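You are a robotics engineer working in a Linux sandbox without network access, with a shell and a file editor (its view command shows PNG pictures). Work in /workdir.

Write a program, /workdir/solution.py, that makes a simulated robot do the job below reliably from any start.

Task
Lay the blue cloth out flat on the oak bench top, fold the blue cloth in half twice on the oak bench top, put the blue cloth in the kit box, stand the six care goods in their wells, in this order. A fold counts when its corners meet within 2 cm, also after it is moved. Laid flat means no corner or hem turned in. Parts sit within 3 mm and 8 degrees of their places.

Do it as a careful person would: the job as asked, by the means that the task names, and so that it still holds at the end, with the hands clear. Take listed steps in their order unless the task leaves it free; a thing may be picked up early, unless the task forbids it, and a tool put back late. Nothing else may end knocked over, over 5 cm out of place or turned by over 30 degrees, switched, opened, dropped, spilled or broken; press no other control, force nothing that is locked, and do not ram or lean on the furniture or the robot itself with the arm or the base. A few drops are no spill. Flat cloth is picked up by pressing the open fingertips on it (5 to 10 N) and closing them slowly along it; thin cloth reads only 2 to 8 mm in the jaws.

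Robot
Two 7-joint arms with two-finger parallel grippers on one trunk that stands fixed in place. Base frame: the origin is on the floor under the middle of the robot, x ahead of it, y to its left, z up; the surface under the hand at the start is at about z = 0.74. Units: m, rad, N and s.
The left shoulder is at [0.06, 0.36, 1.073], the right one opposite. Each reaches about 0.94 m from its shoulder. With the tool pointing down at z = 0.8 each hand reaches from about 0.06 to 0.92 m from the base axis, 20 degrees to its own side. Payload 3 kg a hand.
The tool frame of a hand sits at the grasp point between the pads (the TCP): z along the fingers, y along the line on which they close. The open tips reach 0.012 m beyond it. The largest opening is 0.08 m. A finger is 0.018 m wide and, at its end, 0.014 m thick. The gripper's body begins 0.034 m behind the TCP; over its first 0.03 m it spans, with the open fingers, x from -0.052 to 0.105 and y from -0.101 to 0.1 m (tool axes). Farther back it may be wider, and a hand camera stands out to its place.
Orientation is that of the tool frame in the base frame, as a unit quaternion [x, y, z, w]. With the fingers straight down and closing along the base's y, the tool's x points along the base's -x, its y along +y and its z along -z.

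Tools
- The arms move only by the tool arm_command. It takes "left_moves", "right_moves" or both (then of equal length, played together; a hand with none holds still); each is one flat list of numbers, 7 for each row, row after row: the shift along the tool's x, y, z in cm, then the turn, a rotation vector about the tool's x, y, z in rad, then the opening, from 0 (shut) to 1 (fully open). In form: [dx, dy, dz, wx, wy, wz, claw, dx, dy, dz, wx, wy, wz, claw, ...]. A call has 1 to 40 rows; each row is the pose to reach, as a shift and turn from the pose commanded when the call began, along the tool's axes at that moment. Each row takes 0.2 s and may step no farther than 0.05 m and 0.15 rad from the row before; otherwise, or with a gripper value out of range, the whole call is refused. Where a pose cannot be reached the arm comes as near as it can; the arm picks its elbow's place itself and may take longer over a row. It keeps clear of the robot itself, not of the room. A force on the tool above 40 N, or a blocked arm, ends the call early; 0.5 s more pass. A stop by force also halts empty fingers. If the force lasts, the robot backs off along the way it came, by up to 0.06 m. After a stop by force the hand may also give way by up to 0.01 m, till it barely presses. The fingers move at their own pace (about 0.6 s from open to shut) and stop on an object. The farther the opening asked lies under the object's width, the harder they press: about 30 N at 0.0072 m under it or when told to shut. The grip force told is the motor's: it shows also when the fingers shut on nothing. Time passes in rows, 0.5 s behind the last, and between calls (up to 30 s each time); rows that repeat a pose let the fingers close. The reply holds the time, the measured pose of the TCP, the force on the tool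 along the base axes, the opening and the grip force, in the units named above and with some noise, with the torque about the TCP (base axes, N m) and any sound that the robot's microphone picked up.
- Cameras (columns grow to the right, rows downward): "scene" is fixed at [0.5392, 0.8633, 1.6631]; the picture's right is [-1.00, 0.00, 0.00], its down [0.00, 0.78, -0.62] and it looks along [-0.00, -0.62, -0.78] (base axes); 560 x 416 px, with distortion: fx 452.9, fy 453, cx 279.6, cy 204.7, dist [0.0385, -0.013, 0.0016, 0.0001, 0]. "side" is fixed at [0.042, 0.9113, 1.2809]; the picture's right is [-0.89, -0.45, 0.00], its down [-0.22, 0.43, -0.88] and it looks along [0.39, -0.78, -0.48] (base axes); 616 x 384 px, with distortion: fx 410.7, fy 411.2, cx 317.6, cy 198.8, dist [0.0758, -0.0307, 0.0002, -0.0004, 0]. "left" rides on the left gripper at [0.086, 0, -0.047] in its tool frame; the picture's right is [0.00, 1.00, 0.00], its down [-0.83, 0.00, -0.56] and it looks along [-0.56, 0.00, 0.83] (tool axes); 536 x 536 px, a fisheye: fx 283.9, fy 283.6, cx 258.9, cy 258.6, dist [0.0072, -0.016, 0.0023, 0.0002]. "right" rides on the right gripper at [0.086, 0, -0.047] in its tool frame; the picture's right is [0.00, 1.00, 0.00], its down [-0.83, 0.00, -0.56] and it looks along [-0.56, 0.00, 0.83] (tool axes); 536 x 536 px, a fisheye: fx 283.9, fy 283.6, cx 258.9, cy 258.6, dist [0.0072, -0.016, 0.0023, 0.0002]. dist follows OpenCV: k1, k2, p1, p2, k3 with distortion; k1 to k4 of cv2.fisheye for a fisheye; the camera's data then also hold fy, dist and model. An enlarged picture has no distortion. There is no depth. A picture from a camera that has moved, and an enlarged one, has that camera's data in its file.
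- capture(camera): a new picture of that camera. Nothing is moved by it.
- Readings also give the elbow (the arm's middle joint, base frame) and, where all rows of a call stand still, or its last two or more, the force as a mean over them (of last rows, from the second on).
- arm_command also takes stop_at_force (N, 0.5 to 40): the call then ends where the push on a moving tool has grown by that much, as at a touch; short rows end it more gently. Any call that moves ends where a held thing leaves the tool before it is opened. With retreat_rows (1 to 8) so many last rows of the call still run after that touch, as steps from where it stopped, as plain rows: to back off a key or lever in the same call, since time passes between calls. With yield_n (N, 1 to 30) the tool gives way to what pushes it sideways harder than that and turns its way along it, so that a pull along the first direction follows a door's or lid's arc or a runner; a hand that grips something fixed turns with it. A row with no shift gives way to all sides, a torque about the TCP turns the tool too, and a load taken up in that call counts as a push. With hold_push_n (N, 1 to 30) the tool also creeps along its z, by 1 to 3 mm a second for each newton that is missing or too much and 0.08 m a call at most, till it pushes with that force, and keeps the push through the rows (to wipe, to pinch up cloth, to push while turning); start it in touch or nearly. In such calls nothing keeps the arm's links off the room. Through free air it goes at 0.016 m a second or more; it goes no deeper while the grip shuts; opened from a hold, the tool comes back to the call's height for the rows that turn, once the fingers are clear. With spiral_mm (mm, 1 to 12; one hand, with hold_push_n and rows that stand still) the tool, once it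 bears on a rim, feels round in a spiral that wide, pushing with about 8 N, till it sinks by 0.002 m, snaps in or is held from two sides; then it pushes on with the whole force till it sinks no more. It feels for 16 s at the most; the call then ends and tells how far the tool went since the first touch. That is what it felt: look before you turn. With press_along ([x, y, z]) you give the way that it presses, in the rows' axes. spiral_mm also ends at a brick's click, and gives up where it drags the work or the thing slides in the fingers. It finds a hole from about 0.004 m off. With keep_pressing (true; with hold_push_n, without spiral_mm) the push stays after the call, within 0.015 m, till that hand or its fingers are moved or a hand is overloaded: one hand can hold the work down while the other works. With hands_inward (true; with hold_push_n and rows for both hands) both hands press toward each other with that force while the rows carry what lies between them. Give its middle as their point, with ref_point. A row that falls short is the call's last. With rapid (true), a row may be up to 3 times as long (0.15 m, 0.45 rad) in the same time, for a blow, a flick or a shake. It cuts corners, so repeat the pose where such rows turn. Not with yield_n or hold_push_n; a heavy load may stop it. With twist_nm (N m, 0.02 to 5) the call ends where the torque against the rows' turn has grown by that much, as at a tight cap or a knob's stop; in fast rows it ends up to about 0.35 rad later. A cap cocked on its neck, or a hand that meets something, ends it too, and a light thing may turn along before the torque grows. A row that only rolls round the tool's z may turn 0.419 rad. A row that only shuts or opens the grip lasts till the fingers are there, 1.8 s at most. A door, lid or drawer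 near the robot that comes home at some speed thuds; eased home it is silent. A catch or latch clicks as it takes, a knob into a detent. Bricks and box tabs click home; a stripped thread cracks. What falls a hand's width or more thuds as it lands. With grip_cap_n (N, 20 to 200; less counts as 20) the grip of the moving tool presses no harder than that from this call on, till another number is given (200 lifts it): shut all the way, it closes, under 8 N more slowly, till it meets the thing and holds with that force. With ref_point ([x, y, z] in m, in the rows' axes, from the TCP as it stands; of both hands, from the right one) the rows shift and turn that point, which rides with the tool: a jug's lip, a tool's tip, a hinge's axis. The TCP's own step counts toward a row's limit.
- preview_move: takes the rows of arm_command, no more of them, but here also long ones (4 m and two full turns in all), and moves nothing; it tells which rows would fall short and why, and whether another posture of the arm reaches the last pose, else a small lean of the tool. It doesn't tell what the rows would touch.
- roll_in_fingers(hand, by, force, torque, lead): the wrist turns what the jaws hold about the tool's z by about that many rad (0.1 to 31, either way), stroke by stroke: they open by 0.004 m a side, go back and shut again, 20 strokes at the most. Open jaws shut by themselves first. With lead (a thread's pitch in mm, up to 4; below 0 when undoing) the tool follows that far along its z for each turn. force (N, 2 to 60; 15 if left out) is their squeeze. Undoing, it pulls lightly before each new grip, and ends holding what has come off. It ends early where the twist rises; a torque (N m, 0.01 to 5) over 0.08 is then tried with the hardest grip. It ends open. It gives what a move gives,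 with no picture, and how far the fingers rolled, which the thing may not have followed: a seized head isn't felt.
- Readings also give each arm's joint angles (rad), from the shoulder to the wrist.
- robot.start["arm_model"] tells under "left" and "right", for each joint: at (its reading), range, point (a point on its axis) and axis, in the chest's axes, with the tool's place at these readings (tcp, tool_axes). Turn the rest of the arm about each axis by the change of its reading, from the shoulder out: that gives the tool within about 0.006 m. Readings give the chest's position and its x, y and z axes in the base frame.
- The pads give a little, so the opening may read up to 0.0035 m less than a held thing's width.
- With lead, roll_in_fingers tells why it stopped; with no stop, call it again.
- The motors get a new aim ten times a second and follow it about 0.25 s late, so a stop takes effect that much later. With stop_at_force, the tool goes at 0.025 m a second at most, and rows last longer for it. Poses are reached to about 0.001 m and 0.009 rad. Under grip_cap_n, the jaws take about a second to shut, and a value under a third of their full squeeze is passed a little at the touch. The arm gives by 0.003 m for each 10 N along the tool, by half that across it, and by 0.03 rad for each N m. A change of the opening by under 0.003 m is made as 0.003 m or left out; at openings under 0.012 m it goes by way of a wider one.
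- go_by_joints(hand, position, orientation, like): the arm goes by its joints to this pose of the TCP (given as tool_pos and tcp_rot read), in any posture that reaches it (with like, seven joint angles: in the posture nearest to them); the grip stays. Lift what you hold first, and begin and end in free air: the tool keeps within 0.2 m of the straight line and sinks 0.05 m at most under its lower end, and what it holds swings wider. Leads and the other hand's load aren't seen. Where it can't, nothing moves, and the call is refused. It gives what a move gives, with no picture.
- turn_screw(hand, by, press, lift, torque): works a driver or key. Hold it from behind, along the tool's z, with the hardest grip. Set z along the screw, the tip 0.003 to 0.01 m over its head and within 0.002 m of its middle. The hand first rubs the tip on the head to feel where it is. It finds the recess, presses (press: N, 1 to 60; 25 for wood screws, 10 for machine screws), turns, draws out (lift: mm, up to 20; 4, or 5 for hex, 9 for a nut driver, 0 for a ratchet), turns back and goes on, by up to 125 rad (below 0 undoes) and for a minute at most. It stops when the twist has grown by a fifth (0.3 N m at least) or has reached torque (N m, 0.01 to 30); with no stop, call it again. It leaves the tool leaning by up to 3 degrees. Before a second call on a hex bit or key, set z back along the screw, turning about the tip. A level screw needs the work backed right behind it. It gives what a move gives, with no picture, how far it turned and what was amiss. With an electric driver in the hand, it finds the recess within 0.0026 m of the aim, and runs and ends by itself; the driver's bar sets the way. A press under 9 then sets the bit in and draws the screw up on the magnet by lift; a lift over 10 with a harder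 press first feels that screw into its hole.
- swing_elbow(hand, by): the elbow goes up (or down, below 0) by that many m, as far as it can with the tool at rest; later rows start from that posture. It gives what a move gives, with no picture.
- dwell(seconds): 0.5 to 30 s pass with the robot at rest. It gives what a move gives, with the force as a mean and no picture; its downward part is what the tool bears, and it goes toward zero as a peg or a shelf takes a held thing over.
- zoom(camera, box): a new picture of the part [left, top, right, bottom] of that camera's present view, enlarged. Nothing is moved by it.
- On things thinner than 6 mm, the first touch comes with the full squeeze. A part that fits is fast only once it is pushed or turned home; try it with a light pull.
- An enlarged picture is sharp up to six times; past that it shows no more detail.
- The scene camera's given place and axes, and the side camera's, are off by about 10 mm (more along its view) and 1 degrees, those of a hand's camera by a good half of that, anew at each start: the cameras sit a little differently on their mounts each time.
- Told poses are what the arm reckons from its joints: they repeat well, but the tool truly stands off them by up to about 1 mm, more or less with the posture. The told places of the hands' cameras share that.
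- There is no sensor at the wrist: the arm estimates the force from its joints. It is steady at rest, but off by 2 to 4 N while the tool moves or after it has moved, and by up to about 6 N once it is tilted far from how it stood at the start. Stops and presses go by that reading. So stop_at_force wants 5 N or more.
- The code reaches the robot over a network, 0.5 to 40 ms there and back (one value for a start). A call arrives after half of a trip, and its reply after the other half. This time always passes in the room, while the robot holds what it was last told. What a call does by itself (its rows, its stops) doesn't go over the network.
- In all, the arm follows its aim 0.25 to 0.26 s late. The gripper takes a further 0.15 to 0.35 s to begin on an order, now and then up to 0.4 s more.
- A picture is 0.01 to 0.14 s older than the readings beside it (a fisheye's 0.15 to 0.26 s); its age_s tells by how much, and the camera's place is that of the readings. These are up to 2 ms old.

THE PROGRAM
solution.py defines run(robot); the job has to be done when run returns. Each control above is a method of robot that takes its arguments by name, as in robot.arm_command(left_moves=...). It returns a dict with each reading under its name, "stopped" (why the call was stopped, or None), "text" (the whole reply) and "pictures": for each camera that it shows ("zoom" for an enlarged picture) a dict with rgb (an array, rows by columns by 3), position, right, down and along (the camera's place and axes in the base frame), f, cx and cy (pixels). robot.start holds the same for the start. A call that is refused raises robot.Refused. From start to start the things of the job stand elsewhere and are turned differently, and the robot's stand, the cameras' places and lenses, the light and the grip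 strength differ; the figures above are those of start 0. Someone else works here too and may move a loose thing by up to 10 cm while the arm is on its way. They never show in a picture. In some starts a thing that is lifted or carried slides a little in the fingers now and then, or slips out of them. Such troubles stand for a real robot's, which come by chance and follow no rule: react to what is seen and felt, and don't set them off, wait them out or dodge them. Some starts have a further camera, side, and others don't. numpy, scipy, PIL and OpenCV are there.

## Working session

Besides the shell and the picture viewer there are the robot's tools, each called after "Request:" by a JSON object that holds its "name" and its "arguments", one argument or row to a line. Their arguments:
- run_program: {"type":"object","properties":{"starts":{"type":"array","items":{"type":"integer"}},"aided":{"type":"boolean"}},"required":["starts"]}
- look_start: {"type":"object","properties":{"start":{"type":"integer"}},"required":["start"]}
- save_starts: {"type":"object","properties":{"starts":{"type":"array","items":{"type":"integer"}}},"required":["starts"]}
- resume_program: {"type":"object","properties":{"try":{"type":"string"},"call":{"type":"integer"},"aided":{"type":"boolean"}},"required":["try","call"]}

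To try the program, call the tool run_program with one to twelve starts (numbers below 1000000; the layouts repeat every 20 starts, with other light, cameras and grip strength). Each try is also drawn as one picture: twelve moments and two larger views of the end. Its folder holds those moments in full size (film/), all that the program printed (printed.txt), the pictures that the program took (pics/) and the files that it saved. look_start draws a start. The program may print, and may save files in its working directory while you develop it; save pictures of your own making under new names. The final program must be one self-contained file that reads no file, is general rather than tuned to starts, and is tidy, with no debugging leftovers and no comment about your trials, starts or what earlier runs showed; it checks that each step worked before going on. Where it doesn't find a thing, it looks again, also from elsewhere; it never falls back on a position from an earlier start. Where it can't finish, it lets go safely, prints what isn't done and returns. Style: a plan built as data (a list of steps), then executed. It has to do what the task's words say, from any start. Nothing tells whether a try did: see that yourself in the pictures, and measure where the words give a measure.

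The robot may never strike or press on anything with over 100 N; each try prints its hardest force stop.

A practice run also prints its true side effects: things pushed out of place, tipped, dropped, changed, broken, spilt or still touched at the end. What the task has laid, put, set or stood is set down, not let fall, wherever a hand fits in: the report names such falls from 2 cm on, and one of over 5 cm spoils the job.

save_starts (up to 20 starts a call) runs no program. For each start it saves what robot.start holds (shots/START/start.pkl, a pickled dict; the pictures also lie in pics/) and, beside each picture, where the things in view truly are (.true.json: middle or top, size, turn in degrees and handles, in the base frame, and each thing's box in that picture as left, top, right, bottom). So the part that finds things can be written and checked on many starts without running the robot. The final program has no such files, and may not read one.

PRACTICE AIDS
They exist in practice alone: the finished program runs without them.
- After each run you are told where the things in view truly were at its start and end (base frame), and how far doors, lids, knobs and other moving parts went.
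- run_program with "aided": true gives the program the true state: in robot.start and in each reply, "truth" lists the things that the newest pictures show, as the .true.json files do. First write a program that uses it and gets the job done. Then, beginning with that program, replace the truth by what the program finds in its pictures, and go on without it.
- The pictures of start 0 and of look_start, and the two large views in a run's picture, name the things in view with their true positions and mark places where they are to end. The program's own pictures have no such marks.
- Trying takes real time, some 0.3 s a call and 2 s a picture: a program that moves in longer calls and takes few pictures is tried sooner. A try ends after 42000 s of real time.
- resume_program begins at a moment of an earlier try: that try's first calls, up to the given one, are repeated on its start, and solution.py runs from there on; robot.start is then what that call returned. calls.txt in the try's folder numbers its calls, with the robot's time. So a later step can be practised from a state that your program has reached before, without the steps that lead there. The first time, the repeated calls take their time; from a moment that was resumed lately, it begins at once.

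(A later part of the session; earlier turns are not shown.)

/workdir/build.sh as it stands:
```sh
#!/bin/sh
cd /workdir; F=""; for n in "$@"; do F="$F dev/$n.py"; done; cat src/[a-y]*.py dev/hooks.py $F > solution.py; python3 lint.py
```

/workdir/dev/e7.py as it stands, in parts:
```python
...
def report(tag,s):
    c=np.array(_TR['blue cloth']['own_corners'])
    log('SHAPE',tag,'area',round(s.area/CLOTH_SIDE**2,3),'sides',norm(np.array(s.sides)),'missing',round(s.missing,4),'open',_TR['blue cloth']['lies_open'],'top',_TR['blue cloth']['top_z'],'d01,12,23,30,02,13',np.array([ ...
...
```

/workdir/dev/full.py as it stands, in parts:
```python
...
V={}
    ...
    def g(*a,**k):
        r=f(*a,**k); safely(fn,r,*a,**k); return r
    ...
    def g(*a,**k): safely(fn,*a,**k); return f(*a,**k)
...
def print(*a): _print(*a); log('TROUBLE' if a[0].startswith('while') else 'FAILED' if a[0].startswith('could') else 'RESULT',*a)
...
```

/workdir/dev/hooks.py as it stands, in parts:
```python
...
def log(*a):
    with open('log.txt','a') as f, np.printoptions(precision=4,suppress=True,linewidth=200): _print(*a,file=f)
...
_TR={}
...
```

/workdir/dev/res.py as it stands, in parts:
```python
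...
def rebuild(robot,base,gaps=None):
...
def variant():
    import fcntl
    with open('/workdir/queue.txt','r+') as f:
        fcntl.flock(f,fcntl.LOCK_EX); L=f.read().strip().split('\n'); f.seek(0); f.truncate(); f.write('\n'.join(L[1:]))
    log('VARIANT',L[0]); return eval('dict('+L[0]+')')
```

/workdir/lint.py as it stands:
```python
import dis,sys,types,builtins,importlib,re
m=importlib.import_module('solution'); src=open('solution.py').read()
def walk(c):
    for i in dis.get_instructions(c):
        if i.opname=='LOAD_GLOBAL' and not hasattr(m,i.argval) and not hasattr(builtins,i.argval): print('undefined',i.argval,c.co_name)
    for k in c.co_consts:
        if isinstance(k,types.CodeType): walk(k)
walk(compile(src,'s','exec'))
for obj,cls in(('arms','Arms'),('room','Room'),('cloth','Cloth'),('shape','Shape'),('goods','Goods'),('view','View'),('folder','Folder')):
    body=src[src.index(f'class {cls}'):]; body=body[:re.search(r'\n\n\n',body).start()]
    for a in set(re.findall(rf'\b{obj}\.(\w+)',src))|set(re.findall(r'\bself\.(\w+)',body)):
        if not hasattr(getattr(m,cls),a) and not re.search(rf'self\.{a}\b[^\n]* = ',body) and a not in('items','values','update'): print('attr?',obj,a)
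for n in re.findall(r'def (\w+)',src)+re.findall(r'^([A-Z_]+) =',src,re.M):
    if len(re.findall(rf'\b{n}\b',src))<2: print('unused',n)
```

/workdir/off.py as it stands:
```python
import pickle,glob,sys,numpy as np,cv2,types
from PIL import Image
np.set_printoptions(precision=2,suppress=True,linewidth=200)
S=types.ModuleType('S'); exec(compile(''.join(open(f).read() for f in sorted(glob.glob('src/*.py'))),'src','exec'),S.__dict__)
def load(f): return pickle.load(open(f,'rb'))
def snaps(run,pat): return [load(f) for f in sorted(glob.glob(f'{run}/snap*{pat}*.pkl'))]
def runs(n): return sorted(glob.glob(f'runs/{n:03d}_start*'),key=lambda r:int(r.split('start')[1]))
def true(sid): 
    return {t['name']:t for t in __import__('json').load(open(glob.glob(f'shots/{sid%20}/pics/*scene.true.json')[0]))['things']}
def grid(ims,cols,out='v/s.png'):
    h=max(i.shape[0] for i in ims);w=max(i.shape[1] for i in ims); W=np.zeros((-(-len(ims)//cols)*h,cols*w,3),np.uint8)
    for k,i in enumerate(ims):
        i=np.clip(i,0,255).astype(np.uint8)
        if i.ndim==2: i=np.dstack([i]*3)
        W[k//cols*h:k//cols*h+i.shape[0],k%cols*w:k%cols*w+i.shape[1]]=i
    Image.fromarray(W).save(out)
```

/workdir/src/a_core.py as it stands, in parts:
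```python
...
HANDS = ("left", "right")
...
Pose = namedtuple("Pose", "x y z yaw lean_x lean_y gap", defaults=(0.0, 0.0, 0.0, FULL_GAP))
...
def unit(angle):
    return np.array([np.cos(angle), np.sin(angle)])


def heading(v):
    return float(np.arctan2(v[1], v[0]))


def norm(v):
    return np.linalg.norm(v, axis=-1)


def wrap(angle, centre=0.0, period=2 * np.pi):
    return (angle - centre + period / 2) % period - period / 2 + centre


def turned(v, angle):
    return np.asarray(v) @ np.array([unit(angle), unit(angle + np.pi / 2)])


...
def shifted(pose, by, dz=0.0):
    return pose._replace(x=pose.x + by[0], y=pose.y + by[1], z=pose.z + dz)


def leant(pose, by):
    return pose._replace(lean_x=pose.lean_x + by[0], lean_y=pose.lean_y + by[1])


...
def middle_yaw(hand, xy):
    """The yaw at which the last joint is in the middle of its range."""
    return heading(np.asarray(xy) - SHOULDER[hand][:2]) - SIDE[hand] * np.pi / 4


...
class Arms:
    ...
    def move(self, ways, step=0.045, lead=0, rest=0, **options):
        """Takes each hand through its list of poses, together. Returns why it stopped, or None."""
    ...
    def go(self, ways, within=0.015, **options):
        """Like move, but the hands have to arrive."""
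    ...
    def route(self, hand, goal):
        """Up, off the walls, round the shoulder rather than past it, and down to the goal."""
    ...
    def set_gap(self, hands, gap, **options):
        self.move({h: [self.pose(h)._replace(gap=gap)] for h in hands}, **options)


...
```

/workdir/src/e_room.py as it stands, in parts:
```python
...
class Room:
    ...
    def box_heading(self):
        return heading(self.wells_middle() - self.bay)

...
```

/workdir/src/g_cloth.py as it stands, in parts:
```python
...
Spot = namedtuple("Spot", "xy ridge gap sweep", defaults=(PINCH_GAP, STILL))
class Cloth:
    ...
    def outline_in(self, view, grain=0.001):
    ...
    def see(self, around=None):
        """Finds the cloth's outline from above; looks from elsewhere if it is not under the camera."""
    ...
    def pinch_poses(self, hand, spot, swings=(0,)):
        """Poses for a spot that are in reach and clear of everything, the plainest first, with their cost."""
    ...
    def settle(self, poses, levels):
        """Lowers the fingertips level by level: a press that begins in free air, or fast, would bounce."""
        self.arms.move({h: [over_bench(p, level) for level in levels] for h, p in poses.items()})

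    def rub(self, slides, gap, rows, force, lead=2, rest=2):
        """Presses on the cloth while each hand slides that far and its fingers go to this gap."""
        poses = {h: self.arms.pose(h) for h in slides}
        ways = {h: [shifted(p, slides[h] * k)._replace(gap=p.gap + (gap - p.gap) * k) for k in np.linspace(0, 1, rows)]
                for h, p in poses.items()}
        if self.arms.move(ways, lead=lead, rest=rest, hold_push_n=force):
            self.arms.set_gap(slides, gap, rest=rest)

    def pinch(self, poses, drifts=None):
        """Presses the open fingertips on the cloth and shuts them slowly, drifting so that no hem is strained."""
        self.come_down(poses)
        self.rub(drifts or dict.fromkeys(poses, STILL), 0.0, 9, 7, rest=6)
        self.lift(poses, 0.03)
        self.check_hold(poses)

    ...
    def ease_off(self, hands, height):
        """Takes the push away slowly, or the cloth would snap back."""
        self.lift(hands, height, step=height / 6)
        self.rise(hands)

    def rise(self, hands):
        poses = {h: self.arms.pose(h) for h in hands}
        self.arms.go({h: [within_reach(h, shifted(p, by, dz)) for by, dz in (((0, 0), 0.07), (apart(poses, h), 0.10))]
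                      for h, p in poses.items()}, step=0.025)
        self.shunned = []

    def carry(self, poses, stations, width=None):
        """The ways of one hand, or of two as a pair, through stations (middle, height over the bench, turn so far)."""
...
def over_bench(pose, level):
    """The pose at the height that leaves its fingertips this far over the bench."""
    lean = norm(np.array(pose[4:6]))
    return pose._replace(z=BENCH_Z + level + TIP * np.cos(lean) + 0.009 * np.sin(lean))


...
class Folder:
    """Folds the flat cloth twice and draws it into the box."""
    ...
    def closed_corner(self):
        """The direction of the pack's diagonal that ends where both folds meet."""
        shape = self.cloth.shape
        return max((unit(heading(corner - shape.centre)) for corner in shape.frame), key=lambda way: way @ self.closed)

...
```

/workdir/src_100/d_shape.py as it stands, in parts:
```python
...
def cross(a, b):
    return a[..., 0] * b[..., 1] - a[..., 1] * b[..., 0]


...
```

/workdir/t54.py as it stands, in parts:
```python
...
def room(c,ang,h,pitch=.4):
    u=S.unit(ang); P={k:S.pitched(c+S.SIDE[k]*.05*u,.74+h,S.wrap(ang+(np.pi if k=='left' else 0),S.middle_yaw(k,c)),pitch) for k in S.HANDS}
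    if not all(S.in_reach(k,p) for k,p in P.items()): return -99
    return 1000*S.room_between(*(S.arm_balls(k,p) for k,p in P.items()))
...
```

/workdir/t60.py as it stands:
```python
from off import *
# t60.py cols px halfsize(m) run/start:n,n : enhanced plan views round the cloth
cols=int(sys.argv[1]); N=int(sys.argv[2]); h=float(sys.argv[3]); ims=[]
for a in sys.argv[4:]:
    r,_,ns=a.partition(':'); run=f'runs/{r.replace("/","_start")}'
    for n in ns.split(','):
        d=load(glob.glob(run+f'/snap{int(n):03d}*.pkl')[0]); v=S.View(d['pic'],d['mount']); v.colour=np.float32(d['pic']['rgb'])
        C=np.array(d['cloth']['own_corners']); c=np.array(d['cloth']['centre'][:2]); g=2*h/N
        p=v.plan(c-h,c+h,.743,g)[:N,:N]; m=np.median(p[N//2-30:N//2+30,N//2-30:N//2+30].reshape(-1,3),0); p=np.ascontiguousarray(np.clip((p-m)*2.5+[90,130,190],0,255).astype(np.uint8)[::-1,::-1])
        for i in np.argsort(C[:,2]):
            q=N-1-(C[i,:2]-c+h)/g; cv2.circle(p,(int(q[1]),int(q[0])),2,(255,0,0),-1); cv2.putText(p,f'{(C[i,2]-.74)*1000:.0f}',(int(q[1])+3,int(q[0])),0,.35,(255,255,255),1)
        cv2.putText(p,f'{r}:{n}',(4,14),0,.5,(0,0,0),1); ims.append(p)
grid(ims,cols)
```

View /workdir/v/s.png

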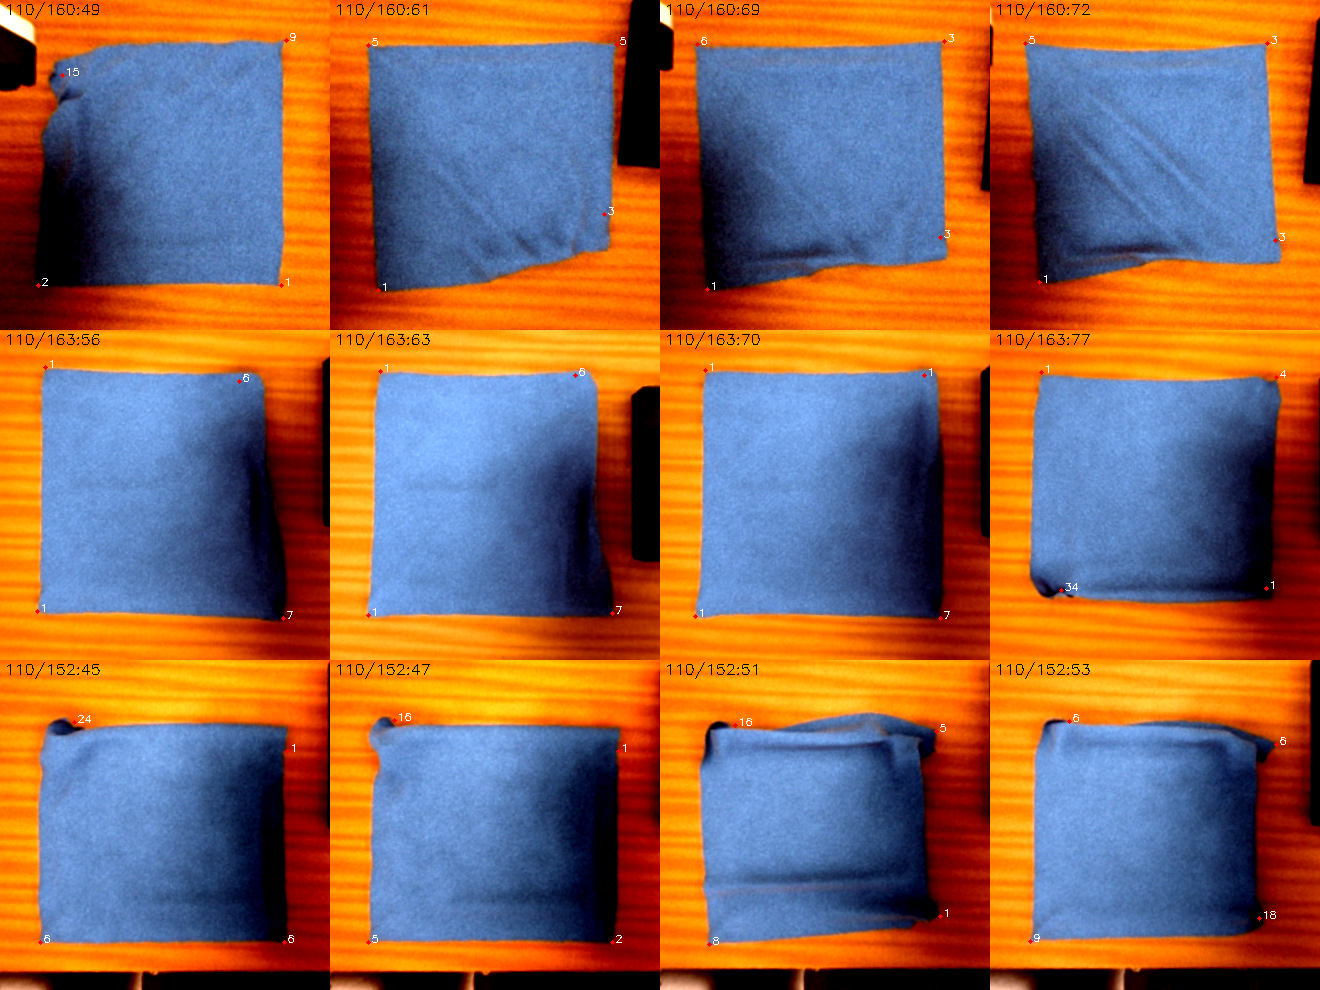

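```bash
cd /workdir && cat > t67.py <<'E'
import glob,re,numpy as np,collections
R=collections.defaultdict(list)
for f in sorted(glob.glob('runs/0[6-9]*/log.txt')+glob.glob('runs/1*/log.txt')):
    L=open(f).read().split('\n'); e=[l for l in L if l.startswith('edges')]
    if not e: continue
    v=list(map(float,re.findall(r'-?\d+\.\d*',e[0]))); wx=v[6]
    cur=None; C=None
    for l in L:
        if ' snap' in l and '([[' in l: C=np.array(eval(l[l.index('([[')+1:l.index(']]')+2]))
        if l.startswith('LAY False') and 'array' in l:
            P=[np.array(eval(x)) for x in re.findall(r'array\((\[[^\]]*\])',l)]
            d=[np.linalg.norm(C[:,:2]-p[:2],axis=1) for p in P]; i=[int(x.argmin()) for x in d]
            cur=dict(good=max(x.min() for x in d)<.05 and (i[0]-i[1])%2==1,pre=share)
        elif l.startswith('TROUBLE'): cur=None
        elif cur and "'hold_push_n': 6" in l and 'L=[' in l: cur['way']=np.sign(float(re.search(r'L=\[([\d.]+)',l)[1])-wx)
        elif l.startswith('SHAPE') and 'area' in l:
            share=float(l.split()[3])
            if cur and 'way' in cur and cur['good']: R[(round(wx*25)/25,cur['way'])].append(share)
            cur=None
for k in sorted(R): a=np.array(R[k]); print(k,len(a),np.round(np.percentile(a,[10,25,50,75,90]),2),'>=.92:',round((a>=.92).mean(),2))
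E
python3 t67.py; grep -h '^edges' runs/098*/log.txt runs/110*/log.txt runs/077*/log.txt | awk '{print $3}' | sort | tr '\n' ' '
```

```text
(0.56, np.float64(-1.0)) 222 [0.74 0.81 0.88 0.94 0.96] >=.92: 0.32
(0.56, np.float64(1.0)) 247 [0.55 0.78 0.86 0.92 0.96] >=.92: 0.26
(0.64, np.float64(-1.0)) 25 [0.63 0.74 0.8  0.86 0.88] >=.92: 0.04
(0.64, np.float64(1.0)) 37 [0.66 0.76 0.84 0.92 0.94] >=.92: 0.24
0.1877 0.1886 0.239 0.2392 0.2398 0.241 0.2411 0.2421 0.2873 0.2887 0.2895 0.2898 0.2898 0.2908 0.2908 0.291 0.2912 0.339 0.3401 0.3403 0.3404 0.3404 0.3405 0.3405 0.3409 0.3428 0.3887 0.3888 0.3895 0.3896 0.3899 0.4398 0.4398 0.4403 0.4412 0.4414 
```

```bash
cd /workdir && sed -n '/def stow/,/def check_stowed/p' src_077/g_cloth.py; sed -n '/def stow/,/def check_stowed/p' src_100/g_cloth.py; cat dev/x.py; for d in runs/09[9]_* runs/10[0-9]_*; do echo "$d $(grep -h VARIANT $d/log.txt | cut -c9-)"; done; ls dev; cat rr.sh
```

```text
    def stow(self):
        """Scoops up the pack's fold with the right hand and draws the pack over the rim into the box."""
        arms, cloth, room = self.arms, self.cloth, self.room
        room.look_at_box()
        into = unit(room.box_heading())
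        xy, way = scoop_spot(cloth.shape, into)
        turn = wrap(heading(into) - heading(way))
        stations = [(xy + 0.015 * way, 0.055, 0)] + [
            (room.bay + into * along, height, turn)
            for along, height in ((-BOX_ENTRY, 0.067), (-0.02, 0.067), (0.045, 0.028), (0.062, 0.023))]
        options = [(min(room.goods_clearance(p) for p in cloth.carry({"right": pose}, stations)["right"]), cost, pose)
                   for cost, pose in cloth.pinch_poses("right", xy, heading(way) + np.pi / 2, SCOOP_GAP)]
        if not options:
            raise Trouble("the right hand cannot reach the pack")
        poses = {"right": min(options, key=lambda option: option[1] - 50 * min(option[0], 0.015))[2]}
        cloth.pinch({"right": leant(poses["right"], -SCOOP_LEAN * way)}, {"right": -way * SCOOP_GAP / 2},
                    force=6, level=PRESS + 0.004)
        arms.go(cloth.carry(poses, stations), step=0.02)
        arms.set_gap(poses, 0.024)
        cloth.rise(poses)
        room.look_at_box()
        self.check_stowed()

    def check_stowed(self, within=0.013):
    def stow(self):
        """Scoops up the pack's fold with the right hand and draws the pack over the rim into the box."""
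        arms, cloth, room = self.arms, self.cloth, self.room
        room.look_at_box()
        into = unit(room.box_heading())
        xy, way = scoop_spot(cloth.shape, into)
        turn = wrap(heading(into) - heading(way))
        stations = [(xy + 0.015 * way, 0.055, 0)] + [
            (room.bay + into * along, height, turn)
            for along, height in ((-BOX_ENTRY, 0.067), (-0.02, 0.067), (0.045, 0.028), (0.062, 0.023))]
        options = [(min(room.goods_clearance(p) for p in cloth.carry({"right": pose}, stations)["right"]), cost, pose)
                   for cost, pose in cloth.pinch_poses("right", xy, heading(way) + np.pi / 2, SCOOP_GAP)]
        if not options:
            raise Trouble("the right hand cannot reach the pack")
        poses = {"right": min(options, key=lambda option: option[1] - 50 * min(option[0], 0.015))[2]}
        cloth.scoop(poses, way)
        arms.go(cloth.carry(poses, stations), step=0.02)
        arms.set_gap(poses, 0.024)
        cloth.rise(poses)
        room.look_at_box()
        self.check_stowed()

    def check_stowed(self, within=0.013):
def run(robot):
    V.update(variant()); g=V.get; globals().update({k:v for k,v in V.items() if k.isupper()}); a,room,C=rebuild(robot,g('base','077_start136')); F=Folder(C); room.look_at_box=lambda:None
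    TAG[0]='see'; cam=[h for h in HANDS if h in robot.start['pictures']]; cam=cam[0] if len(cam)==1 else g('cam','left'); s=C.shape=C.outline_in(a.look(cam)); report('pre',s)
    F.closed=np.array([np.sign(s.centre[0]-np.mean(_TR['blue cloth']['own_corners'],0)[0]),0]); F.length=norm(np.subtract(*F.open_corners())); log('RES closed',F.closed,F.length,F.lane())
    for n in('slide_over_edge','fold_second','bring_to_box','stow'):
        try: log('CALL',n,_N[0]); getattr(F,n)()
        except Trouble as e:
            log('TROUBLE',e)
            if 'lie on' not in str(e): break
runs/099_start136 inx=.04
runs/100_start136 turn=1
runs/101_start136 mode='par',d=.008,gap=.05,f=12
runs/102_start136 mode='sc',d=.03,gap=.044,f=14,lean=.06
runs/103_start136 mode='par',d=.02,gap=.07,f=16
runs/104_start136 mode='par',d=.008,gap=.05,f=12
runs/105_start136 mode='sc',d=.03,gap=.044,f=14,lean=.06
runs/106_start136 mode='par',d=.02,gap=.07,f=16
runs/107_start136 d=.02,gap=.06
runs/108_start136 d=.028,gap=.075,back=.004
runs/109_start136 base='077_start136'
cyc.py
e1.py
e10.py
e11.py
e12.py
e2.py
e3.py
e4.py
e5.py
e6.py
e7.py
e8.py
e9.py
fold.py
full.py
g_cloth_008.txt
goods_test.py
hooks.py
k.py
lib.py
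res.py
w.py
x.py
x_carry.py
x_faces.py
x_gather.py
x_steps.py
x_turn.py
y.py
z.py
#!/bin/sh
for r in "$@"; do for d in runs/${r}_*; do echo "== $d"; grep -E "VARIANT|SHAPE|RES|CALL|STOP|Error|TROUBLE" $d/log.txt | cut -c1-230; done; done
```

```bash
cd /workdir && cp dev/x.py dev/x_all.py && cat > dev/x.py <<'E'
def offs(tag):
    c=np.array(_TR['blue cloth']['own_corners']); c=c[np.argsort(c[:,2])] if 'ord' not in V else c[V['ord']]
    if 'ord' not in V: V['ord']=np.argsort(np.array(_TR['blue cloth']['own_corners'])[:,2])
    d=(c-c[0])*1000; w=V['way']; log('RES',tag,'gap',round(norm(d[:,None]-d).max()),'along/across/z',np.int32(np.c_[d[:,:2]@w,cross(w,d[:,:2]),d[:,2]])[1:].tolist())
def run(robot):
    V.update(variant()); g=V.get; globals().update({k:v for k,v in V.items() if k.isupper()}); a,room,C=rebuild(robot,g('base','077_start136')); F=Folder(C); room.look_at_box=lambda:None
    TAG[0]='see'; cam=[h for h in HANDS if h in robot.start['pictures']]; cam=cam[0] if len(cam)==1 else g('cam','right'); s=C.shape=C.outline_in(a.look(cam)); report('pre',s)
    F.closed=s.centre-np.mean(_TR['blue cloth']['own_corners'],0)[:2]
    way,into=F.closed_corner(),unit(room.box_heading()-np.pi/4); V['way']=way; offs('pre'); V['way']=into
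    xy=s.centre+way*(((s.points-s.centre)@way).max()-g('d',.017)); turn=wrap(heading(into)-heading(way))
    if g('hang'):
        tip=g('tip',-.10)
        st=[(xy-.02*way,.09,0),(xy-.06*way,.17,0),(xy-.07*way,.235,0),(room.bay+(tip+.0)*into,.235,turn)]+[(room.bay+al*into,h,turn) for al,h in g('hang')]
    else: st=[(room.bay+al*into,h,turn) for al,h in g('path',((-0.15,0.067),(-0.03,0.067),(0.062,0.034),(0.081,0.028)))]
    def path(p):
        w=C.carry({'right':p},st)['right']; return w[:-2]+[leant(q,turned(.2*into,-np.pi/2)) for q in w[-2:]]
    pose=min((c-50*min(.015,*map(room.goods_clearance,path(p))),p) for c,p in C.pinch_poses('right',Spot(xy,heading(way),g('gap',.06))))[1]
    C.pinch({'right':pose}); P=path(pose)
    if g('hang'):
        a.go({'right':P[:4]},step=.025,rest=3); a.look('right'); log('RES hang',np.int32((np.array(_TR['blue cloth']['own_corners'])-a.pose('right')[:3])*1000).tolist()); P=P[4:]
    a.go({'right':P},step=.02); a.set_gap(['right'],.024); C.rise(['right'])
    def look(tag):
        s=C.see(room.bay); offs(tag); log('RES in bay',np.int32(turned(s.centre-room.bay,-room.box_heading())*1000)); return s
    s=look('stowed')
    for level,frm,to,gap,force in g('strokes',()):
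        c=s.centre; p=Pose(*(c-frm*into),0,wrap(heading(into),middle_yaw('right',c),np.pi),gap=gap)
        a.go({'right':a.route('right',over_bench(p,.04))}); C.settle({'right':p},(level+.012,level+.006,level+.003,level))
        if force: C.rub({'right':-(to-frm)*into},gap,8,force); C.ease_off(['right'],.003)
        else: a.move({'right':[over_bench(shifted(p,-(to-frm)*into),level)]},step=.008); C.rise(['right'])
        s=look(f'stroke {level} {force}')
E
./build.sh res full x; cat > queue.txt <<'E'
strokes=((.011,0.,.10,0.,0),(.0095,0.,.10,0.,0),(.008,0.,.10,0.,0))
hang=((-.10,.20),(-.06,.17),(.0,.115),(.062,.04),(.081,.028))
E
```

```text
attr? room min
attr? goods get
unused start_id
unused thing
```

Request:
{"name": "resume_program", "arguments": {
  "try": "100_start136",
  "call": 116,
  "aided": true
}}

```text
start 136: the program ran to its end; ended at 298 s after 29 calls; force stops 1, the hardest at 40 N; side effects: none; picture: runs/111_start136/film.png
truly, at the start (base frame, m): blue cloth middle [0.58, 0.122, 0.759], its own corners [[0.49, 0.161, 0.746], [0.555, 0.113, 0.741], [0.558, 0.06, 0.741], [0.643, 0.226, 0.742]], 28% lying open; oak bench top top [0.64, -0.19, 0.74], turned -90.0 degrees; kit box top [0.55, -0.368, 0.744], turned -90.0 degrees; teal wash bottle middle [0.397, -0.269, 0.775], turned -92.0 degrees; yellow wax stick middle [0.33, -0.369, 0.768], turned 71.0 degrees; pink polish jar middle [0.39, -0.493, 0.761], turned 126.0 degrees; red dusting brush middle [0.488, -0.602, 0.768], turned -29.0 degrees; green silk reel middle [0.382, -0.63, 0.763], turned -2.0 degrees; purple pearl vial middle [0.423, -0.76, 0.765], turned -21.0 degrees; navy kit box middle [0.55, -0.42, 0.753], turned -90.0 degrees
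truly, at the end (base frame, m): blue cloth middle [0.573, -0.35, 0.747], its own corners [[0.639, -0.283, 0.747], [0.642, -0.282, 0.746], [0.64, -0.284, 0.745], [0.642, -0.294, 0.747]], 26% lying open; oak bench top top [0.64, -0.19, 0.74], turned -90.0 degrees; kit box top [0.55, -0.368, 0.744], turned -90.0 degrees; teal wash bottle middle [0.397, -0.269, 0.775], turned -92.0 degrees; yellow wax stick middle [0.33, -0.369, 0.768], turned 71.0 degrees; pink polish jar middle [0.39, -0.493, 0.761], turned 126.0 degrees; red dusting brush middle [0.488, -0.602, 0.768], turned -29.0 degrees; green silk reel middle [0.382, -0.63, 0.763], turned -2.0 degrees; purple pearl vial middle [0.423, -0.76, 0.765], turned -21.0 degrees; navy kit box middle [0.55, -0.42, 0.753], turned -90.0 degrees; orange seed bead jar middle [0.92, 0.31, 0.782], turned -99.0 degrees
```

Request:
{"name": "resume_program", "arguments": {
  "try": "100_start136",
  "call": 116,
  "aided": true
}}

```text
start 136: the program ran to its end; ended at 262 s after 12 calls; force stops 0; side effects: none; picture: runs/112_start136/film.png
truly, at the start (base frame, m): blue cloth middle [0.58, 0.122, 0.759], its own corners [[0.49, 0.161, 0.746], [0.555, 0.113, 0.741], [0.558, 0.06, 0.741], [0.643, 0.226, 0.742]], 28% lying open; oak bench top top [0.64, -0.19, 0.74], turned -90.0 degrees; kit box top [0.55, -0.368, 0.744], turned -90.0 degrees; teal wash bottle middle [0.397, -0.269, 0.775], turned -92.0 degrees; yellow wax stick middle [0.33, -0.369, 0.768], turned 71.0 degrees; pink polish jar middle [0.39, -0.493, 0.761], turned 126.0 degrees; red dusting brush middle [0.488, -0.602, 0.768], turned -29.0 degrees; green silk reel middle [0.382, -0.63, 0.763], turned -2.0 degrees; purple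 pearl vial middle [0.423, -0.76, 0.765], turned -21.0 degrees; navy kit box middle [0.55, -0.42, 0.753], turned -90.0 degrees
truly, at the end (base frame, m): blue cloth middle [0.556, -0.371, 0.75], its own corners [[0.615, -0.3, 0.749], [0.625, -0.294, 0.748], [0.631, -0.308, 0.747], [0.606, -0.303, 0.752]], 25% lying open; oak bench top top [0.64, -0.19, 0.74], turned -90.0 degrees; kit box top [0.55, -0.368, 0.744], turned -90.0 degrees; teal wash bottle middle [0.397, -0.269, 0.775], turned -92.0 degrees; yellow wax stick middle [0.33, -0.369, 0.768], turned 71.0 degrees; pink polish jar middle [0.39, -0.493, 0.761], turned 126.0 degrees; red dusting brush middle [0.488, -0.602, 0.768], turned -29.0 degrees; green silk reel middle [0.382, -0.63, 0.763], turned -2.0 degrees; purple pearl vial middle [0.423, -0.76, 0.765], turned -21.0 degrees; navy kit box middle [0.55, -0.42, 0.753], turned -90.0 degrees; orange seed bead jar middle [0.92, 0.31, 0.782], turned -99.0 degrees
```

```bash
cd /workdir; ./rr.sh 111 112
```

```text
== runs/111_start136
VARIANT strokes=((.011,0.,.10,0.,0),(.0095,0.,.10,0.,0),(.008,0.,.10,0.,0))
SHAPE pre area 0.25 frame [145 146] miss 4 | open 0.26 top 0.762 [ 4  9 14 11  5 13] [[0, 2], [4, 4], [-5, 2], [3, -8]]
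RES pre gap 14 along/across/z [[7, -5, 0], [4, -1, 1], [9, 7, 6]]
#4  n=17 {'hold_push_n': 7} real=21 clk=243.4 R=[0.4979, 0.0191, 0.7518, 0.8647, -0.0018, -0.0008] F=[-1.3, -0.1, 1.6] o=0.012 g=0.4 e=-0.193 q3=0.01 STOP stopped in row 9 (right hand): the force on the tool passed its limit at 40
SHAPE 0 area 0.258 frame [148 154] miss 11 | open 0.25 top 0.769 [10  2 18 13  8 19] [[-4, 2], [6, 5], [4, 5], [-5, -11]]
RES stowed gap 20 along/across/z [[1, -1, -1], [9, -4, 1], [19, 3, 3]]
RES in bay [ 0 -1]
SHAPE 1 area 0.261 frame [148 154] miss 9 | open 0.25 top 0.769 [ 9  2 18 13  7 19] [[-4, 2], [5, 5], [3, 5], [-6, -11]]
RES stroke 0.011 0 gap 20 along/across/z [[1, -1, -2], [8, -4, 0], [19, 3, 2]]
RES in bay [ 0 -1]
SHAPE 2 area 0.262 frame [148 154] miss 10 | open 0.25 top 0.768 [10  2 18 13  8 18] [[-4, 2], [6, 5], [4, 5], [-4, -11]]
RES stroke 0.0095 0 gap 19 along/across/z [[1, -1, -2], [9, -4, 0], [18, 4, 2]]
RES in bay [ 0 -1]
SHAPE 3 area 0.263 frame [148 151] miss 7 | open 0.26 top 0.765 [ 3  3 10 11  2 12] [[-2, 3], [1, 4], [-1, 2], [1, -8]]
RES stroke 0.008 0 gap 12 along/across/z [[2, 0, -1], [2, -1, 1], [8, 8, 1]]
RES in bay [-20  16]
== runs/112_start136
VARIANT hang=((-.10,.20),(-.06,.17),(.0,.115),(.062,.04),(.081,.028))
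SHAPE pre area 0.251 frame [145 146] miss 5 | open 0.26 top 0.762 [ 4  9 14 11  5 13] [[0, 2], [4, 4], [-5, 2], [3, -8]]
RES pre gap 14 along/across/z [[7, -5, 0], [4, -1, 1], [9, 7, 6]]
RES hang [[42, 46, -146], [47, 43, -161], [38, 19, -165], [50, 51, -132]]
SHAPE 0 area 0.255 frame [148 152] miss 13 | open 0.25 top 0.769 [11 15 25  9 18 21] [[-4, 1], [6, 7], [12, -7], [-13, -2]]
RES stowed gap 26 along/across/z [[5, 14, -1], [11, -2, 1], [19, -7, 4]]
RES in bay [-2  2]
```

```bash
cd /workdir && ls runs/111_start136/*.pkl runs/112_start136/*.pkl; python3 t60.py 3 400 .125 111/136:1,2,4,5 112/136:3; grep '^#' runs/111_start136/log.txt | tail -12 | cut -c1-200
```

```text
runs/111_start136/snap001_see_right.pkl
runs/111_start136/snap002_see_right.pkl
runs/111_start136/snap003_see_right.pkl
runs/111_start136/snap004_see_right.pkl
runs/111_start136/snap005_see_right.pkl
runs/112_start136/snap001_see_right.pkl
runs/112_start136/snap002_see_right.pkl
runs/112_start136/snap003_see_right.pkl
#18  n=12  real=105 clk=277.4 R=[0.5503, -0.3702, 0.7922, 0.7885, 0.0, 0.0] F=[-1.8, -0.7, -1.0] o=0.0 g=16.1 e=-0.366 q3=0.012
#19  n=4  real=108 clk=278.7 R=[0.5507, -0.3702, 0.7607, 0.7796, -0.0026, 0.0011] F=[1.0, -0.3, 0.8] o=0.0 g=16.1 e=-0.3672 q3=0.01
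#20  n=13  real=117 clk=281.9 R=[0.6205, -0.2989, 0.7615, 0.7885, -0.0026, 0.0011] F=[-1.5, -2.1, 0.0] o=0.0 g=16.5 e=-0.337 q3=0.017
#21  n=5  real=120 clk=283.4 R=[0.6205, -0.298, 0.8616, 0.7877, -0.0018, -0.0008] F=[-0.1, -0.6, 0.9] o=0.0 g=16.2 e=-0.3419 q3=0.03
#22  n=10  real=121 clk=285.9 L=[0.5798, 0.5201, 0.9603, -1.568, 0.0057, -0.0028] F=[-0.5, -0.1, -1.0] o=0.0797 g=0.1 e=0.396 q3=-0.007 R=[0.5525, -0.2924, 1.0406, 1.5708, -0.0014, -0.455] F=[-1.2, 0.
#23 snap4 right see ([[0.617, -0.303, 0.749], [0.627, -0.3, 0.749], [0.625, -0.3, 0.747], [0.617, -0.316, 0.751]], 0.25, 0.768)
#24  n=12  real=124 clk=289.1 R=[0.551, -0.369, 0.7913, 0.784, 0.0018, 0.0008] F=[-1.2, 0.0, 0.7] o=0.0 g=19.0 e=-0.355 q3=-0.058
#25  n=4  real=127 clk=290.4 R=[0.5512, -0.3689, 0.7607, 0.784, 0.0018, 0.0008] F=[-1.8, 0.8, 1.5] o=0.0 g=19.5 e=-0.355 q3=-0.044
#26  n=13  real=139 clk=293.5 R=[0.6207, -0.2996, 0.7599, 0.784, 0.0, 0.0] F=[-2.9, 0.2, 2.8] o=0.0 g=19.0 e=-0.325 q3=-0.044
#27  n=5  real=142 clk=295.1 R=[0.6209, -0.2994, 0.8591, 0.784, 0.0018, 0.0008] F=[-0.6, -1.0, 0.0] o=0.0 g=19.1 e=-0.3332 q3=-0.054
#28  n=10  real=144 clk=297.6 L=[0.5796, 0.5197, 0.9593, -1.5736, -0.0028, 0.0028] F=[-1.4, 0.3, -1.3] o=0.0797 g=0.1 e=0.3959 q3=-0.007 R=[0.5532, -0.2929, 1.0409, 1.5766, -0.003, -0.4522] F=[-1.8, -
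#29 snap5 right see ([[0.639, -0.283, 0.747], [0.642, -0.282, 0.746], [0.64, -0.284, 0.745], [0.642, -0.294, 0.747]], 0.26, 0.765)
```

View /workdir/v/s.png

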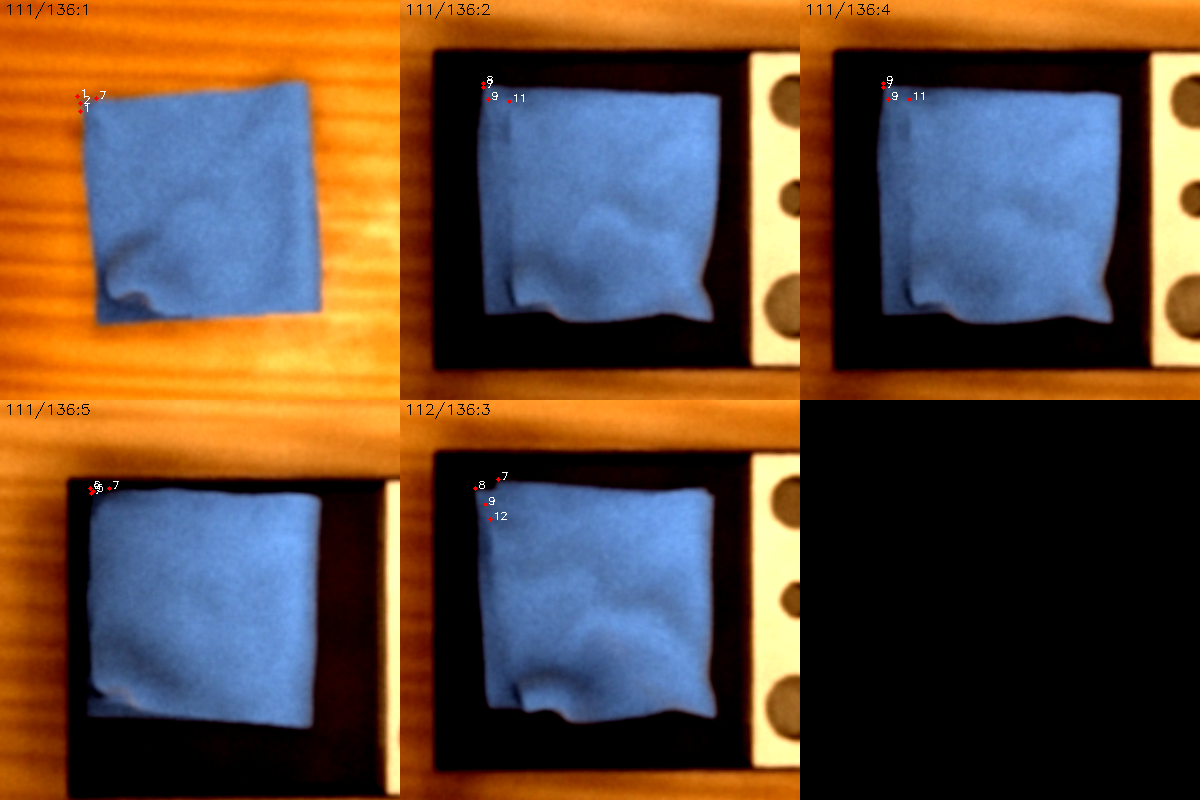

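```bash
cd /workdir && cat > t68.py <<'E'
import glob,re,sys,numpy as np,collections
# per-ply offsets (towards 2nd fold, towards 1st fold, up) from the bottom ply
R=collections.defaultdict(list)
for f in sorted(sum((glob.glob(f'runs/{r}_*/log.txt') for r in sys.argv[1:]),[])):
    C=None; order=None; last=None
    for l in open(f):
        if ' snap' in l and '([[' in l: C=np.array(eval(l[l.index('([[')+1:l.index(']]')+2]))
        if l.startswith('WAY'):
            s=np.sign(float(re.findall(r'-?\d+',l)[0])); c=C-C.mean(0); low=s*c[:,0]>0; left=c[:,1]>0
            order=[int(np.flatnonzero(m)[0]) for m in (low&~left,~low&~left,~low&left,low&left)]; last=None
        if l.startswith('SHAPE') and l.split()[1] in('f2','f3','box','sm') and order:
            tag=l.split()[1]
            if tag==last=='box': continue
            last=tag
            if tag=='f2': u,v=np.array([0,1.]),np.array([s,0.])
            else: u,v=(np.array([-1.,0]),np.array([0,-1.])) if s<0 else (np.array([0,-1.]),np.array([-1.,0]))
            if tag!='f2' and s<0: u,v=np.array([-1.,0]),np.array([0,-1.])
            d=(C[order]-C[order[0]])*1000; o=np.c_[d[:,:2]@u,d[:,:2]@v,d[:,2]][1:]; gap=np.linalg.norm(d[:,None]-d,axis=2).max()
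            if gap<60: R[tag].append(o)
            print(f[5:17],int(s),tag.ljust(3),f'{gap:3.0f}',' '.join(str(np.int32(np.round(x)).tolist()).ljust(15) for x in o))
for k,a in R.items(): print(k,np.round(np.mean(a,0)).tolist(),np.round(np.std(a,0)).tolist())
E
python3 t68.py 110
```

```text
110_start154 -1 f2   13 [3, -2, 1]      [7, 1, 2]       [10, 3, 8]     
110_start154 -1 f3   12 [2, -2, 0]      [7, 1, 1]       [9, 2, 7]      
110_start154 -1 box  18 [2, 3, 1]       [7, 9, 2]       [13, 12, 4]    
110_start154 1 f2   16 [0, -7, 1]      [-6, 1, 5]      [-2, 6, 10]    
110_start154 1 f3   16 [0, -7, 1]      [-6, 1, 5]      [-2, 6, 10]    
110_start154 -1 f2   13 [4, 1, 9]       [8, 1, 7]       [10, 2, 8]     
110_start154 -1 f3   13 [3, 1, 9]       [7, 1, 6]       [10, 2, 8]     
110_start154 -1 box  19 [5, 5, 10]      [11, 5, 6]      [16, 9, 6]     
110_start156 -1 f2   14 [-4, -1, 2]     [0, 6, 4]       [1, 8, 11]     
110_start156 -1 f3   14 [-3, -1, 2]     [0, 6, 4]       [1, 8, 11]     
110_start156 -1 box  14 [-1, 1, 2]      [3, 10, 4]      [5, 10, 9]     
110_start156 1 f2    9 [0, -2, 1]      [-5, -1, 2]     [-6, 2, 6]     
110_start156 1 f3    9 [0, -1, 1]      [-6, 0, 2]      [-6, 2, 6]     
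110_start156 1 box   7 [-1, 5, -1]     [-4, 5, 1]      [-2, 5, 5]     
110_start158 1 f2   23 [-2, -4, 0]     [-4, 2, 1]      [9, 6, 17]     
110_start158 1 f3   21 [-2, -4, 0]     [-4, 2, 1]      [8, 6, 16]     
110_start158 1 box  24 [-1, 0, 2]      [0, 9, 2]       [14, 13, 15]   
110_start159 -1 f2    8 [1, -1, 1]      [-3, -1, 2]     [3, 4, 5]      
110_start159 -1 f3    9 [1, -1, 1]      [-3, -2, 2]     [4, 3, 5]      
110_start159 -1 box  18 [4, 3, 3]       [3, 3, 4]       [14, 8, 7]     
110_start160 -1 f2   18 [7, -1, 9]      [-4, 13, 6]     [0, 11, 6]     
110_start160 -1 f3   17 [7, -1, 9]      [-4, 12, 6]     [-1, 10, 6]    
110_start160 -1 box  23 [9, 4, 12]      [0, 22, 8]      [10, 19, 6]    
110_start163 1 f2   32 [2, -4, 0]      [1, 11, 2]      [14, 13, 24]   
110_start163 1 f3   31 [3, -4, 0]      [2, 11, 1]      [14, 14, 23]   
110_start163 1 box  33 [-1, -4, 0]     [0, 7, 3]       [10, 21, 19]   
110_start165 -1 f2  186 [1, -4, 4]      [-15, 9, 19]    [169, -13, 3]  
110_start165 -1 f2   16 [1, -3, 2]      [-12, 5, 1]     [-9, 6, 11]    
110_start165 -1 f3   16 [1, -3, 1]      [-12, 5, 0]     [-9, 6, 10]    
110_start165 -1 box  16 [1, 1, 2]       [-10, 7, 0]     [-8, 9, 10]    
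110_start168 1 f2   28 [-1, -5, 5]     [-6, 6, 11]     [18, 6, 20]    
110_start168 1 f3   28 [-2, -4, 4]     [-7, 6, 10]     [17, 8, 20]    
110_start168 1 box  24 [1, 2, 6]       [-1, 11, 10]    [13, 8, 18]    
f2 [[1.0, -3.0, 3.0], [-2.0, 4.0, 4.0], [4.0, 6.0, 11.0]] [[3.0, 2.0, 3.0], [6.0, 4.0, 3.0], [8.0, 3.0, 6.0]]
f3 [[1.0, -2.0, 3.0], [-2.0, 4.0, 3.0], [4.0, 6.0, 11.0]] [[3.0, 2.0, 3.0], [6.0, 4.0, 3.0], [8.0, 4.0, 6.0]]
box [[2.0, 2.0, 4.0], [1.0, 9.0, 4.0], [9.0, 11.0, 10.0]] [[3.0, 3.0, 4.0], [5.0, 5.0, 3.0], [7.0, 5.0, 5.0]]
```

```bash
cd /workdir && for s in 158 163 168 165 154 159; do echo == $s; grep -h 'RES edge\|^CURLS\|^WAY\|^hold.*left.: [0-9.]*}$' runs/110_start$s/log.txt | tail -12 | cut -c1-200; done; sed -n '/^STEP slide the cloth/,/^STEP slide the folded/p' runs/110_start168/log.txt | cut -c1-250
```

```text
== 158
hold {'left': 0.0026}
CURLS [(5, 4), (-10, 2), (4, 2), (-6, 8)]
WAY [1 0]
RES edge 0.6082372701731472 [[0.542, 0.627, 0.727], [0.54, 0.633, 0.742], [0.538, 0.349, 0.745], [0.543, 0.349, 0.741]]
hold {'left': 0.0022}
== 163
hold {'left': 0.003}
CURLS [(-4, 1), (-2, 1), (1, 1), (21, 20)]
WAY [1 0]
RES edge 0.6092471716689064 [[0.538, 0.632, 0.726], [0.541, 0.349, 0.743], [0.536, 0.351, 0.742], [0.542, 0.636, 0.747]]
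hold {'left': 0.0028}
== 168
CURLS [(5, 1), (0, 6), (-16, 3), (6, 3)]
WAY [1 0]
RES edge 0.6593487726075867 [[0.484, 0.674, 0.719], [0.485, 0.401, 0.741], [0.48, 0.4, 0.748], [0.479, 0.684, 0.727]]
hold {'left': 0.0021}
== 165
CURLS [(3, 4), (1, 4), (4, 6), (3, 7)]
WAY [-1  0]
RES edge 0.6590430152190436 [[0.549, 0.668, 0.713], [0.548, 0.404, 0.744], [0.552, 0.402, 0.748], [0.551, 0.68, 0.724]]
hold {'left': 0.0022}
hold {'left': 0.0022}
CURLS [(-4, 5), (0, 5), (-6, 2), (-27, 5)]
WAY [-1  0]
RES edge 0.6590458630237424 [[0.553, 0.678, 0.724], [0.552, 0.682, 0.734], [0.553, 0.4, 0.749], [0.551, 0.399, 0.744]]
hold {'left': 0.0022}
== 154
RES edge 0.5107660257920209 [[0.561, 0.25, 0.744], [0.554, 0.53, 0.72], [0.558, 0.534, 0.728], [0.562, 0.257, 0.752]]
hold {'left': 0.0026}
CURLS [(12, 9), (-7, 1), (11, 15), (0, 4)]
WAY [-1  0]
CURLS [(-8, 1), (0, 3), (-22, 1), (10, 4)]
WAY [1 0]
RES edge 0.5102970064759287 [[0.566, 0.252, 0.741], [0.564, 0.532, 0.73], [0.558, 0.534, 0.736], [0.56, 0.251, 0.742]]
hold {'left': 0.0023}
CURLS [(-11, 1), (19, 12), (1, 2), (-18, 1)]
WAY [-1  0]
RES edge 0.5102728291836336 [[0.557, 0.249, 0.743], [0.554, 0.254, 0.755], [0.56, 0.534, 0.731], [0.559, 0.53, 0.726]]
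hold {'left': 0.0021}
== 159
hold {'left': 0.0016}
CURLS [(1, 1), (4, 11), (11, 7), (11, 1)]
WAY [-1  0]
RES edge 0.5090392921295608 [[0.561, 0.243, 0.747], [0.556, 0.528, 0.737], [0.561, 0.534, 0.744], [0.563, 0.251, 0.755]]
hold {'left': 0.0022}
STEP slide the cloth's end over the bench's edge call 175
DOWN [array([ 0.6384,  0.2665,  0.758 , -1.5781])]
#176  n=11  real=799 clk=336.9 L=[0.6393, 0.2656, 0.7703, -1.5835, -0.0, -0.0057] F=[0.2, -0.3, 1.2] o=0.0696 g=0.1 e=0.3081 q3=-0.063 R=[0.5804, -0.2708, 0.9602, 1.5722, -0.0, 0.0028] F=[-0.3, 0.7, 0.5] o=0.0801 g=0.1 e=-0.3421 q3=0.04
#177  n=5  real=804 clk=338.4 L=[0.6378, 0.2667, 0.754, -1.5736, -0.0057, 0.0028] F=[-0.6, 0.1, 0.8] o=0.0696 g=0.0 e=0.3059 q3=-0.066
#178  n=27 {'hold_push_n': 10} real=830 clk=344.3 L=[0.5525, 0.643, 0.7532, -1.568, -0.0014, 0.0042] F=[-0.1, -1.8, 12.4] o=0.0696 g=0.0 e=0.48 q3=-0.03
#179  n=7  real=836 clk=346.3 L=[0.552, 0.6432, 0.7534, -1.568, -0.0, 0.0028] F=[0.1, -0.4, 2.9] o=0.0696 g=0.0 e=0.4799 q3=-0.03
#180  n=5  real=841 clk=347.8 L=[0.5505, 0.6426, 0.8513, -1.568, -0.0014, 0.0014] F=[-1.8, -0.7, -1.9] o=0.0696 g=0.0 e=0.4551 q3=-0.031
#181  n=17  real=843 clk=351.7 L=[0.6074, 0.563, 0.9611, -0.0021, -0.4478, -0.0036] F=[-0.6, 0.8, -3.3] o=0.0798 g=0.0 e=0.4061 q3=-0.209
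#182 snap35 left see_slide-cloth's-edge ([[0.484, 0.674, 0.719], [0.485, 0.401, 0.741], [0.48, 0.4, 0.748], [0.479, 0.684, 0.727]], 0.49, 0.754)
RES edge 0.6593487726075867 [[0.484, 0.674, 0.719], [0.485, 0.401, 0.741], [0.48, 0.4, 0.748], [0.479, 0.684, 0.727]]
STEP fold the cloth in half again call 182
#183  n=14  real=846 clk=355.3 L=[0.5151, 0.6757, 0.7425, 0.0095, 0.0076, -1.1432] F=[0.9, 1.0, 0.5] o=0.0798 g=0.0 e=0.594 q3=-0.052
#184  n=10  real=882 clk=363.4 L=[0.5175, 0.6767, 0.7434, 0.0072, 0.0105, -1.1521] F=[1.2, 3.7, 5.7] o=0.0049 g=4.9 e=0.5949 q3=-0.047
#185  n=20  real=908 clk=368.0 L=[0.5228, 0.4149, 0.7616, 0.0102, -0.0022, 0.4273] F=[-1.0, 1.8, 2.1] o=0.0021 g=38.0 e=0.2432 q3=-0.7
hold {'left': 0.0021}
#186  n=3  real=916 clk=369.5 L=[0.5229, 0.4132, 0.7644, 0.0102, -0.0021, 0.4109] F=[-3.3, -0.4, 8.2] o=0.0297 g=0.2 e=0.248 q3=-0.689
#187  n=5  real=922 clk=371.0 L=[0.5227, 0.3668, 0.7903, 0.0102, -0.0102, 0.4253] F=[-0.6, 0.8, -2.5] o=0.0301 g=0.0 e=0.235 q3=-0.745
#188  n=5  real=925 clk=372.6 L=[0.5223, 0.3669, 0.8898, 0.0102, -0.0102, 0.4253] F=[-0.2, 0.7, -2.7] o=0.0301 g=0.1 e=0.2989 q3=-0.991
#189  n=16  real=927 clk=376.3 L=[0.5174, 0.3913, 1.0401, -1.5693, 0.0011, 0.4581] F=[-0.8, 1.7, -2.4] o=0.0801 g=0.1 e=0.46 q3=-1.012 R=[0.5802, -0.2705, 0.9599, 1.5722, -0.0014, 0.0014] F=[-0.5, 0.0, 0.7] o=0.0801 g=0.0 e=-0.3421 q3=0.042
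#190 snap36 left see_fold-cloth-again ([[0.491, 0.374, 0.761], [0.485, 0.356, 0.741], [0.48, 0.355, 0.746], [0.491, 0.35, 0.752]], 0.26, 0.772)
#191 go_by_joints n=0 {'hand': 'left'} real=930 clk=379.3 L=[0.5174, 0.3912, 1.0399, -1.5693, 0.0011, 0.4581] F=[-1.0, -0.9, -0.8] o=0.0801 g=0.0 e=0.34 q3=0.284
SHAPE f2 area 0.253 frame [146 150] miss 7 | open 0.26 top 0.772 [27  7 13 25 26 13] [[4, 15], [-2, -3], [-7, -4], [4, -9]]
STEP slide the folded cloth to the kit box call 191
```

```bash
cd /workdir && python3 t60.py 4 330 .17 110/168:34,35,36 110/163:37,38,39 110/158:27,28,29 110/165:31,32,33
```

```text
(no output)
```

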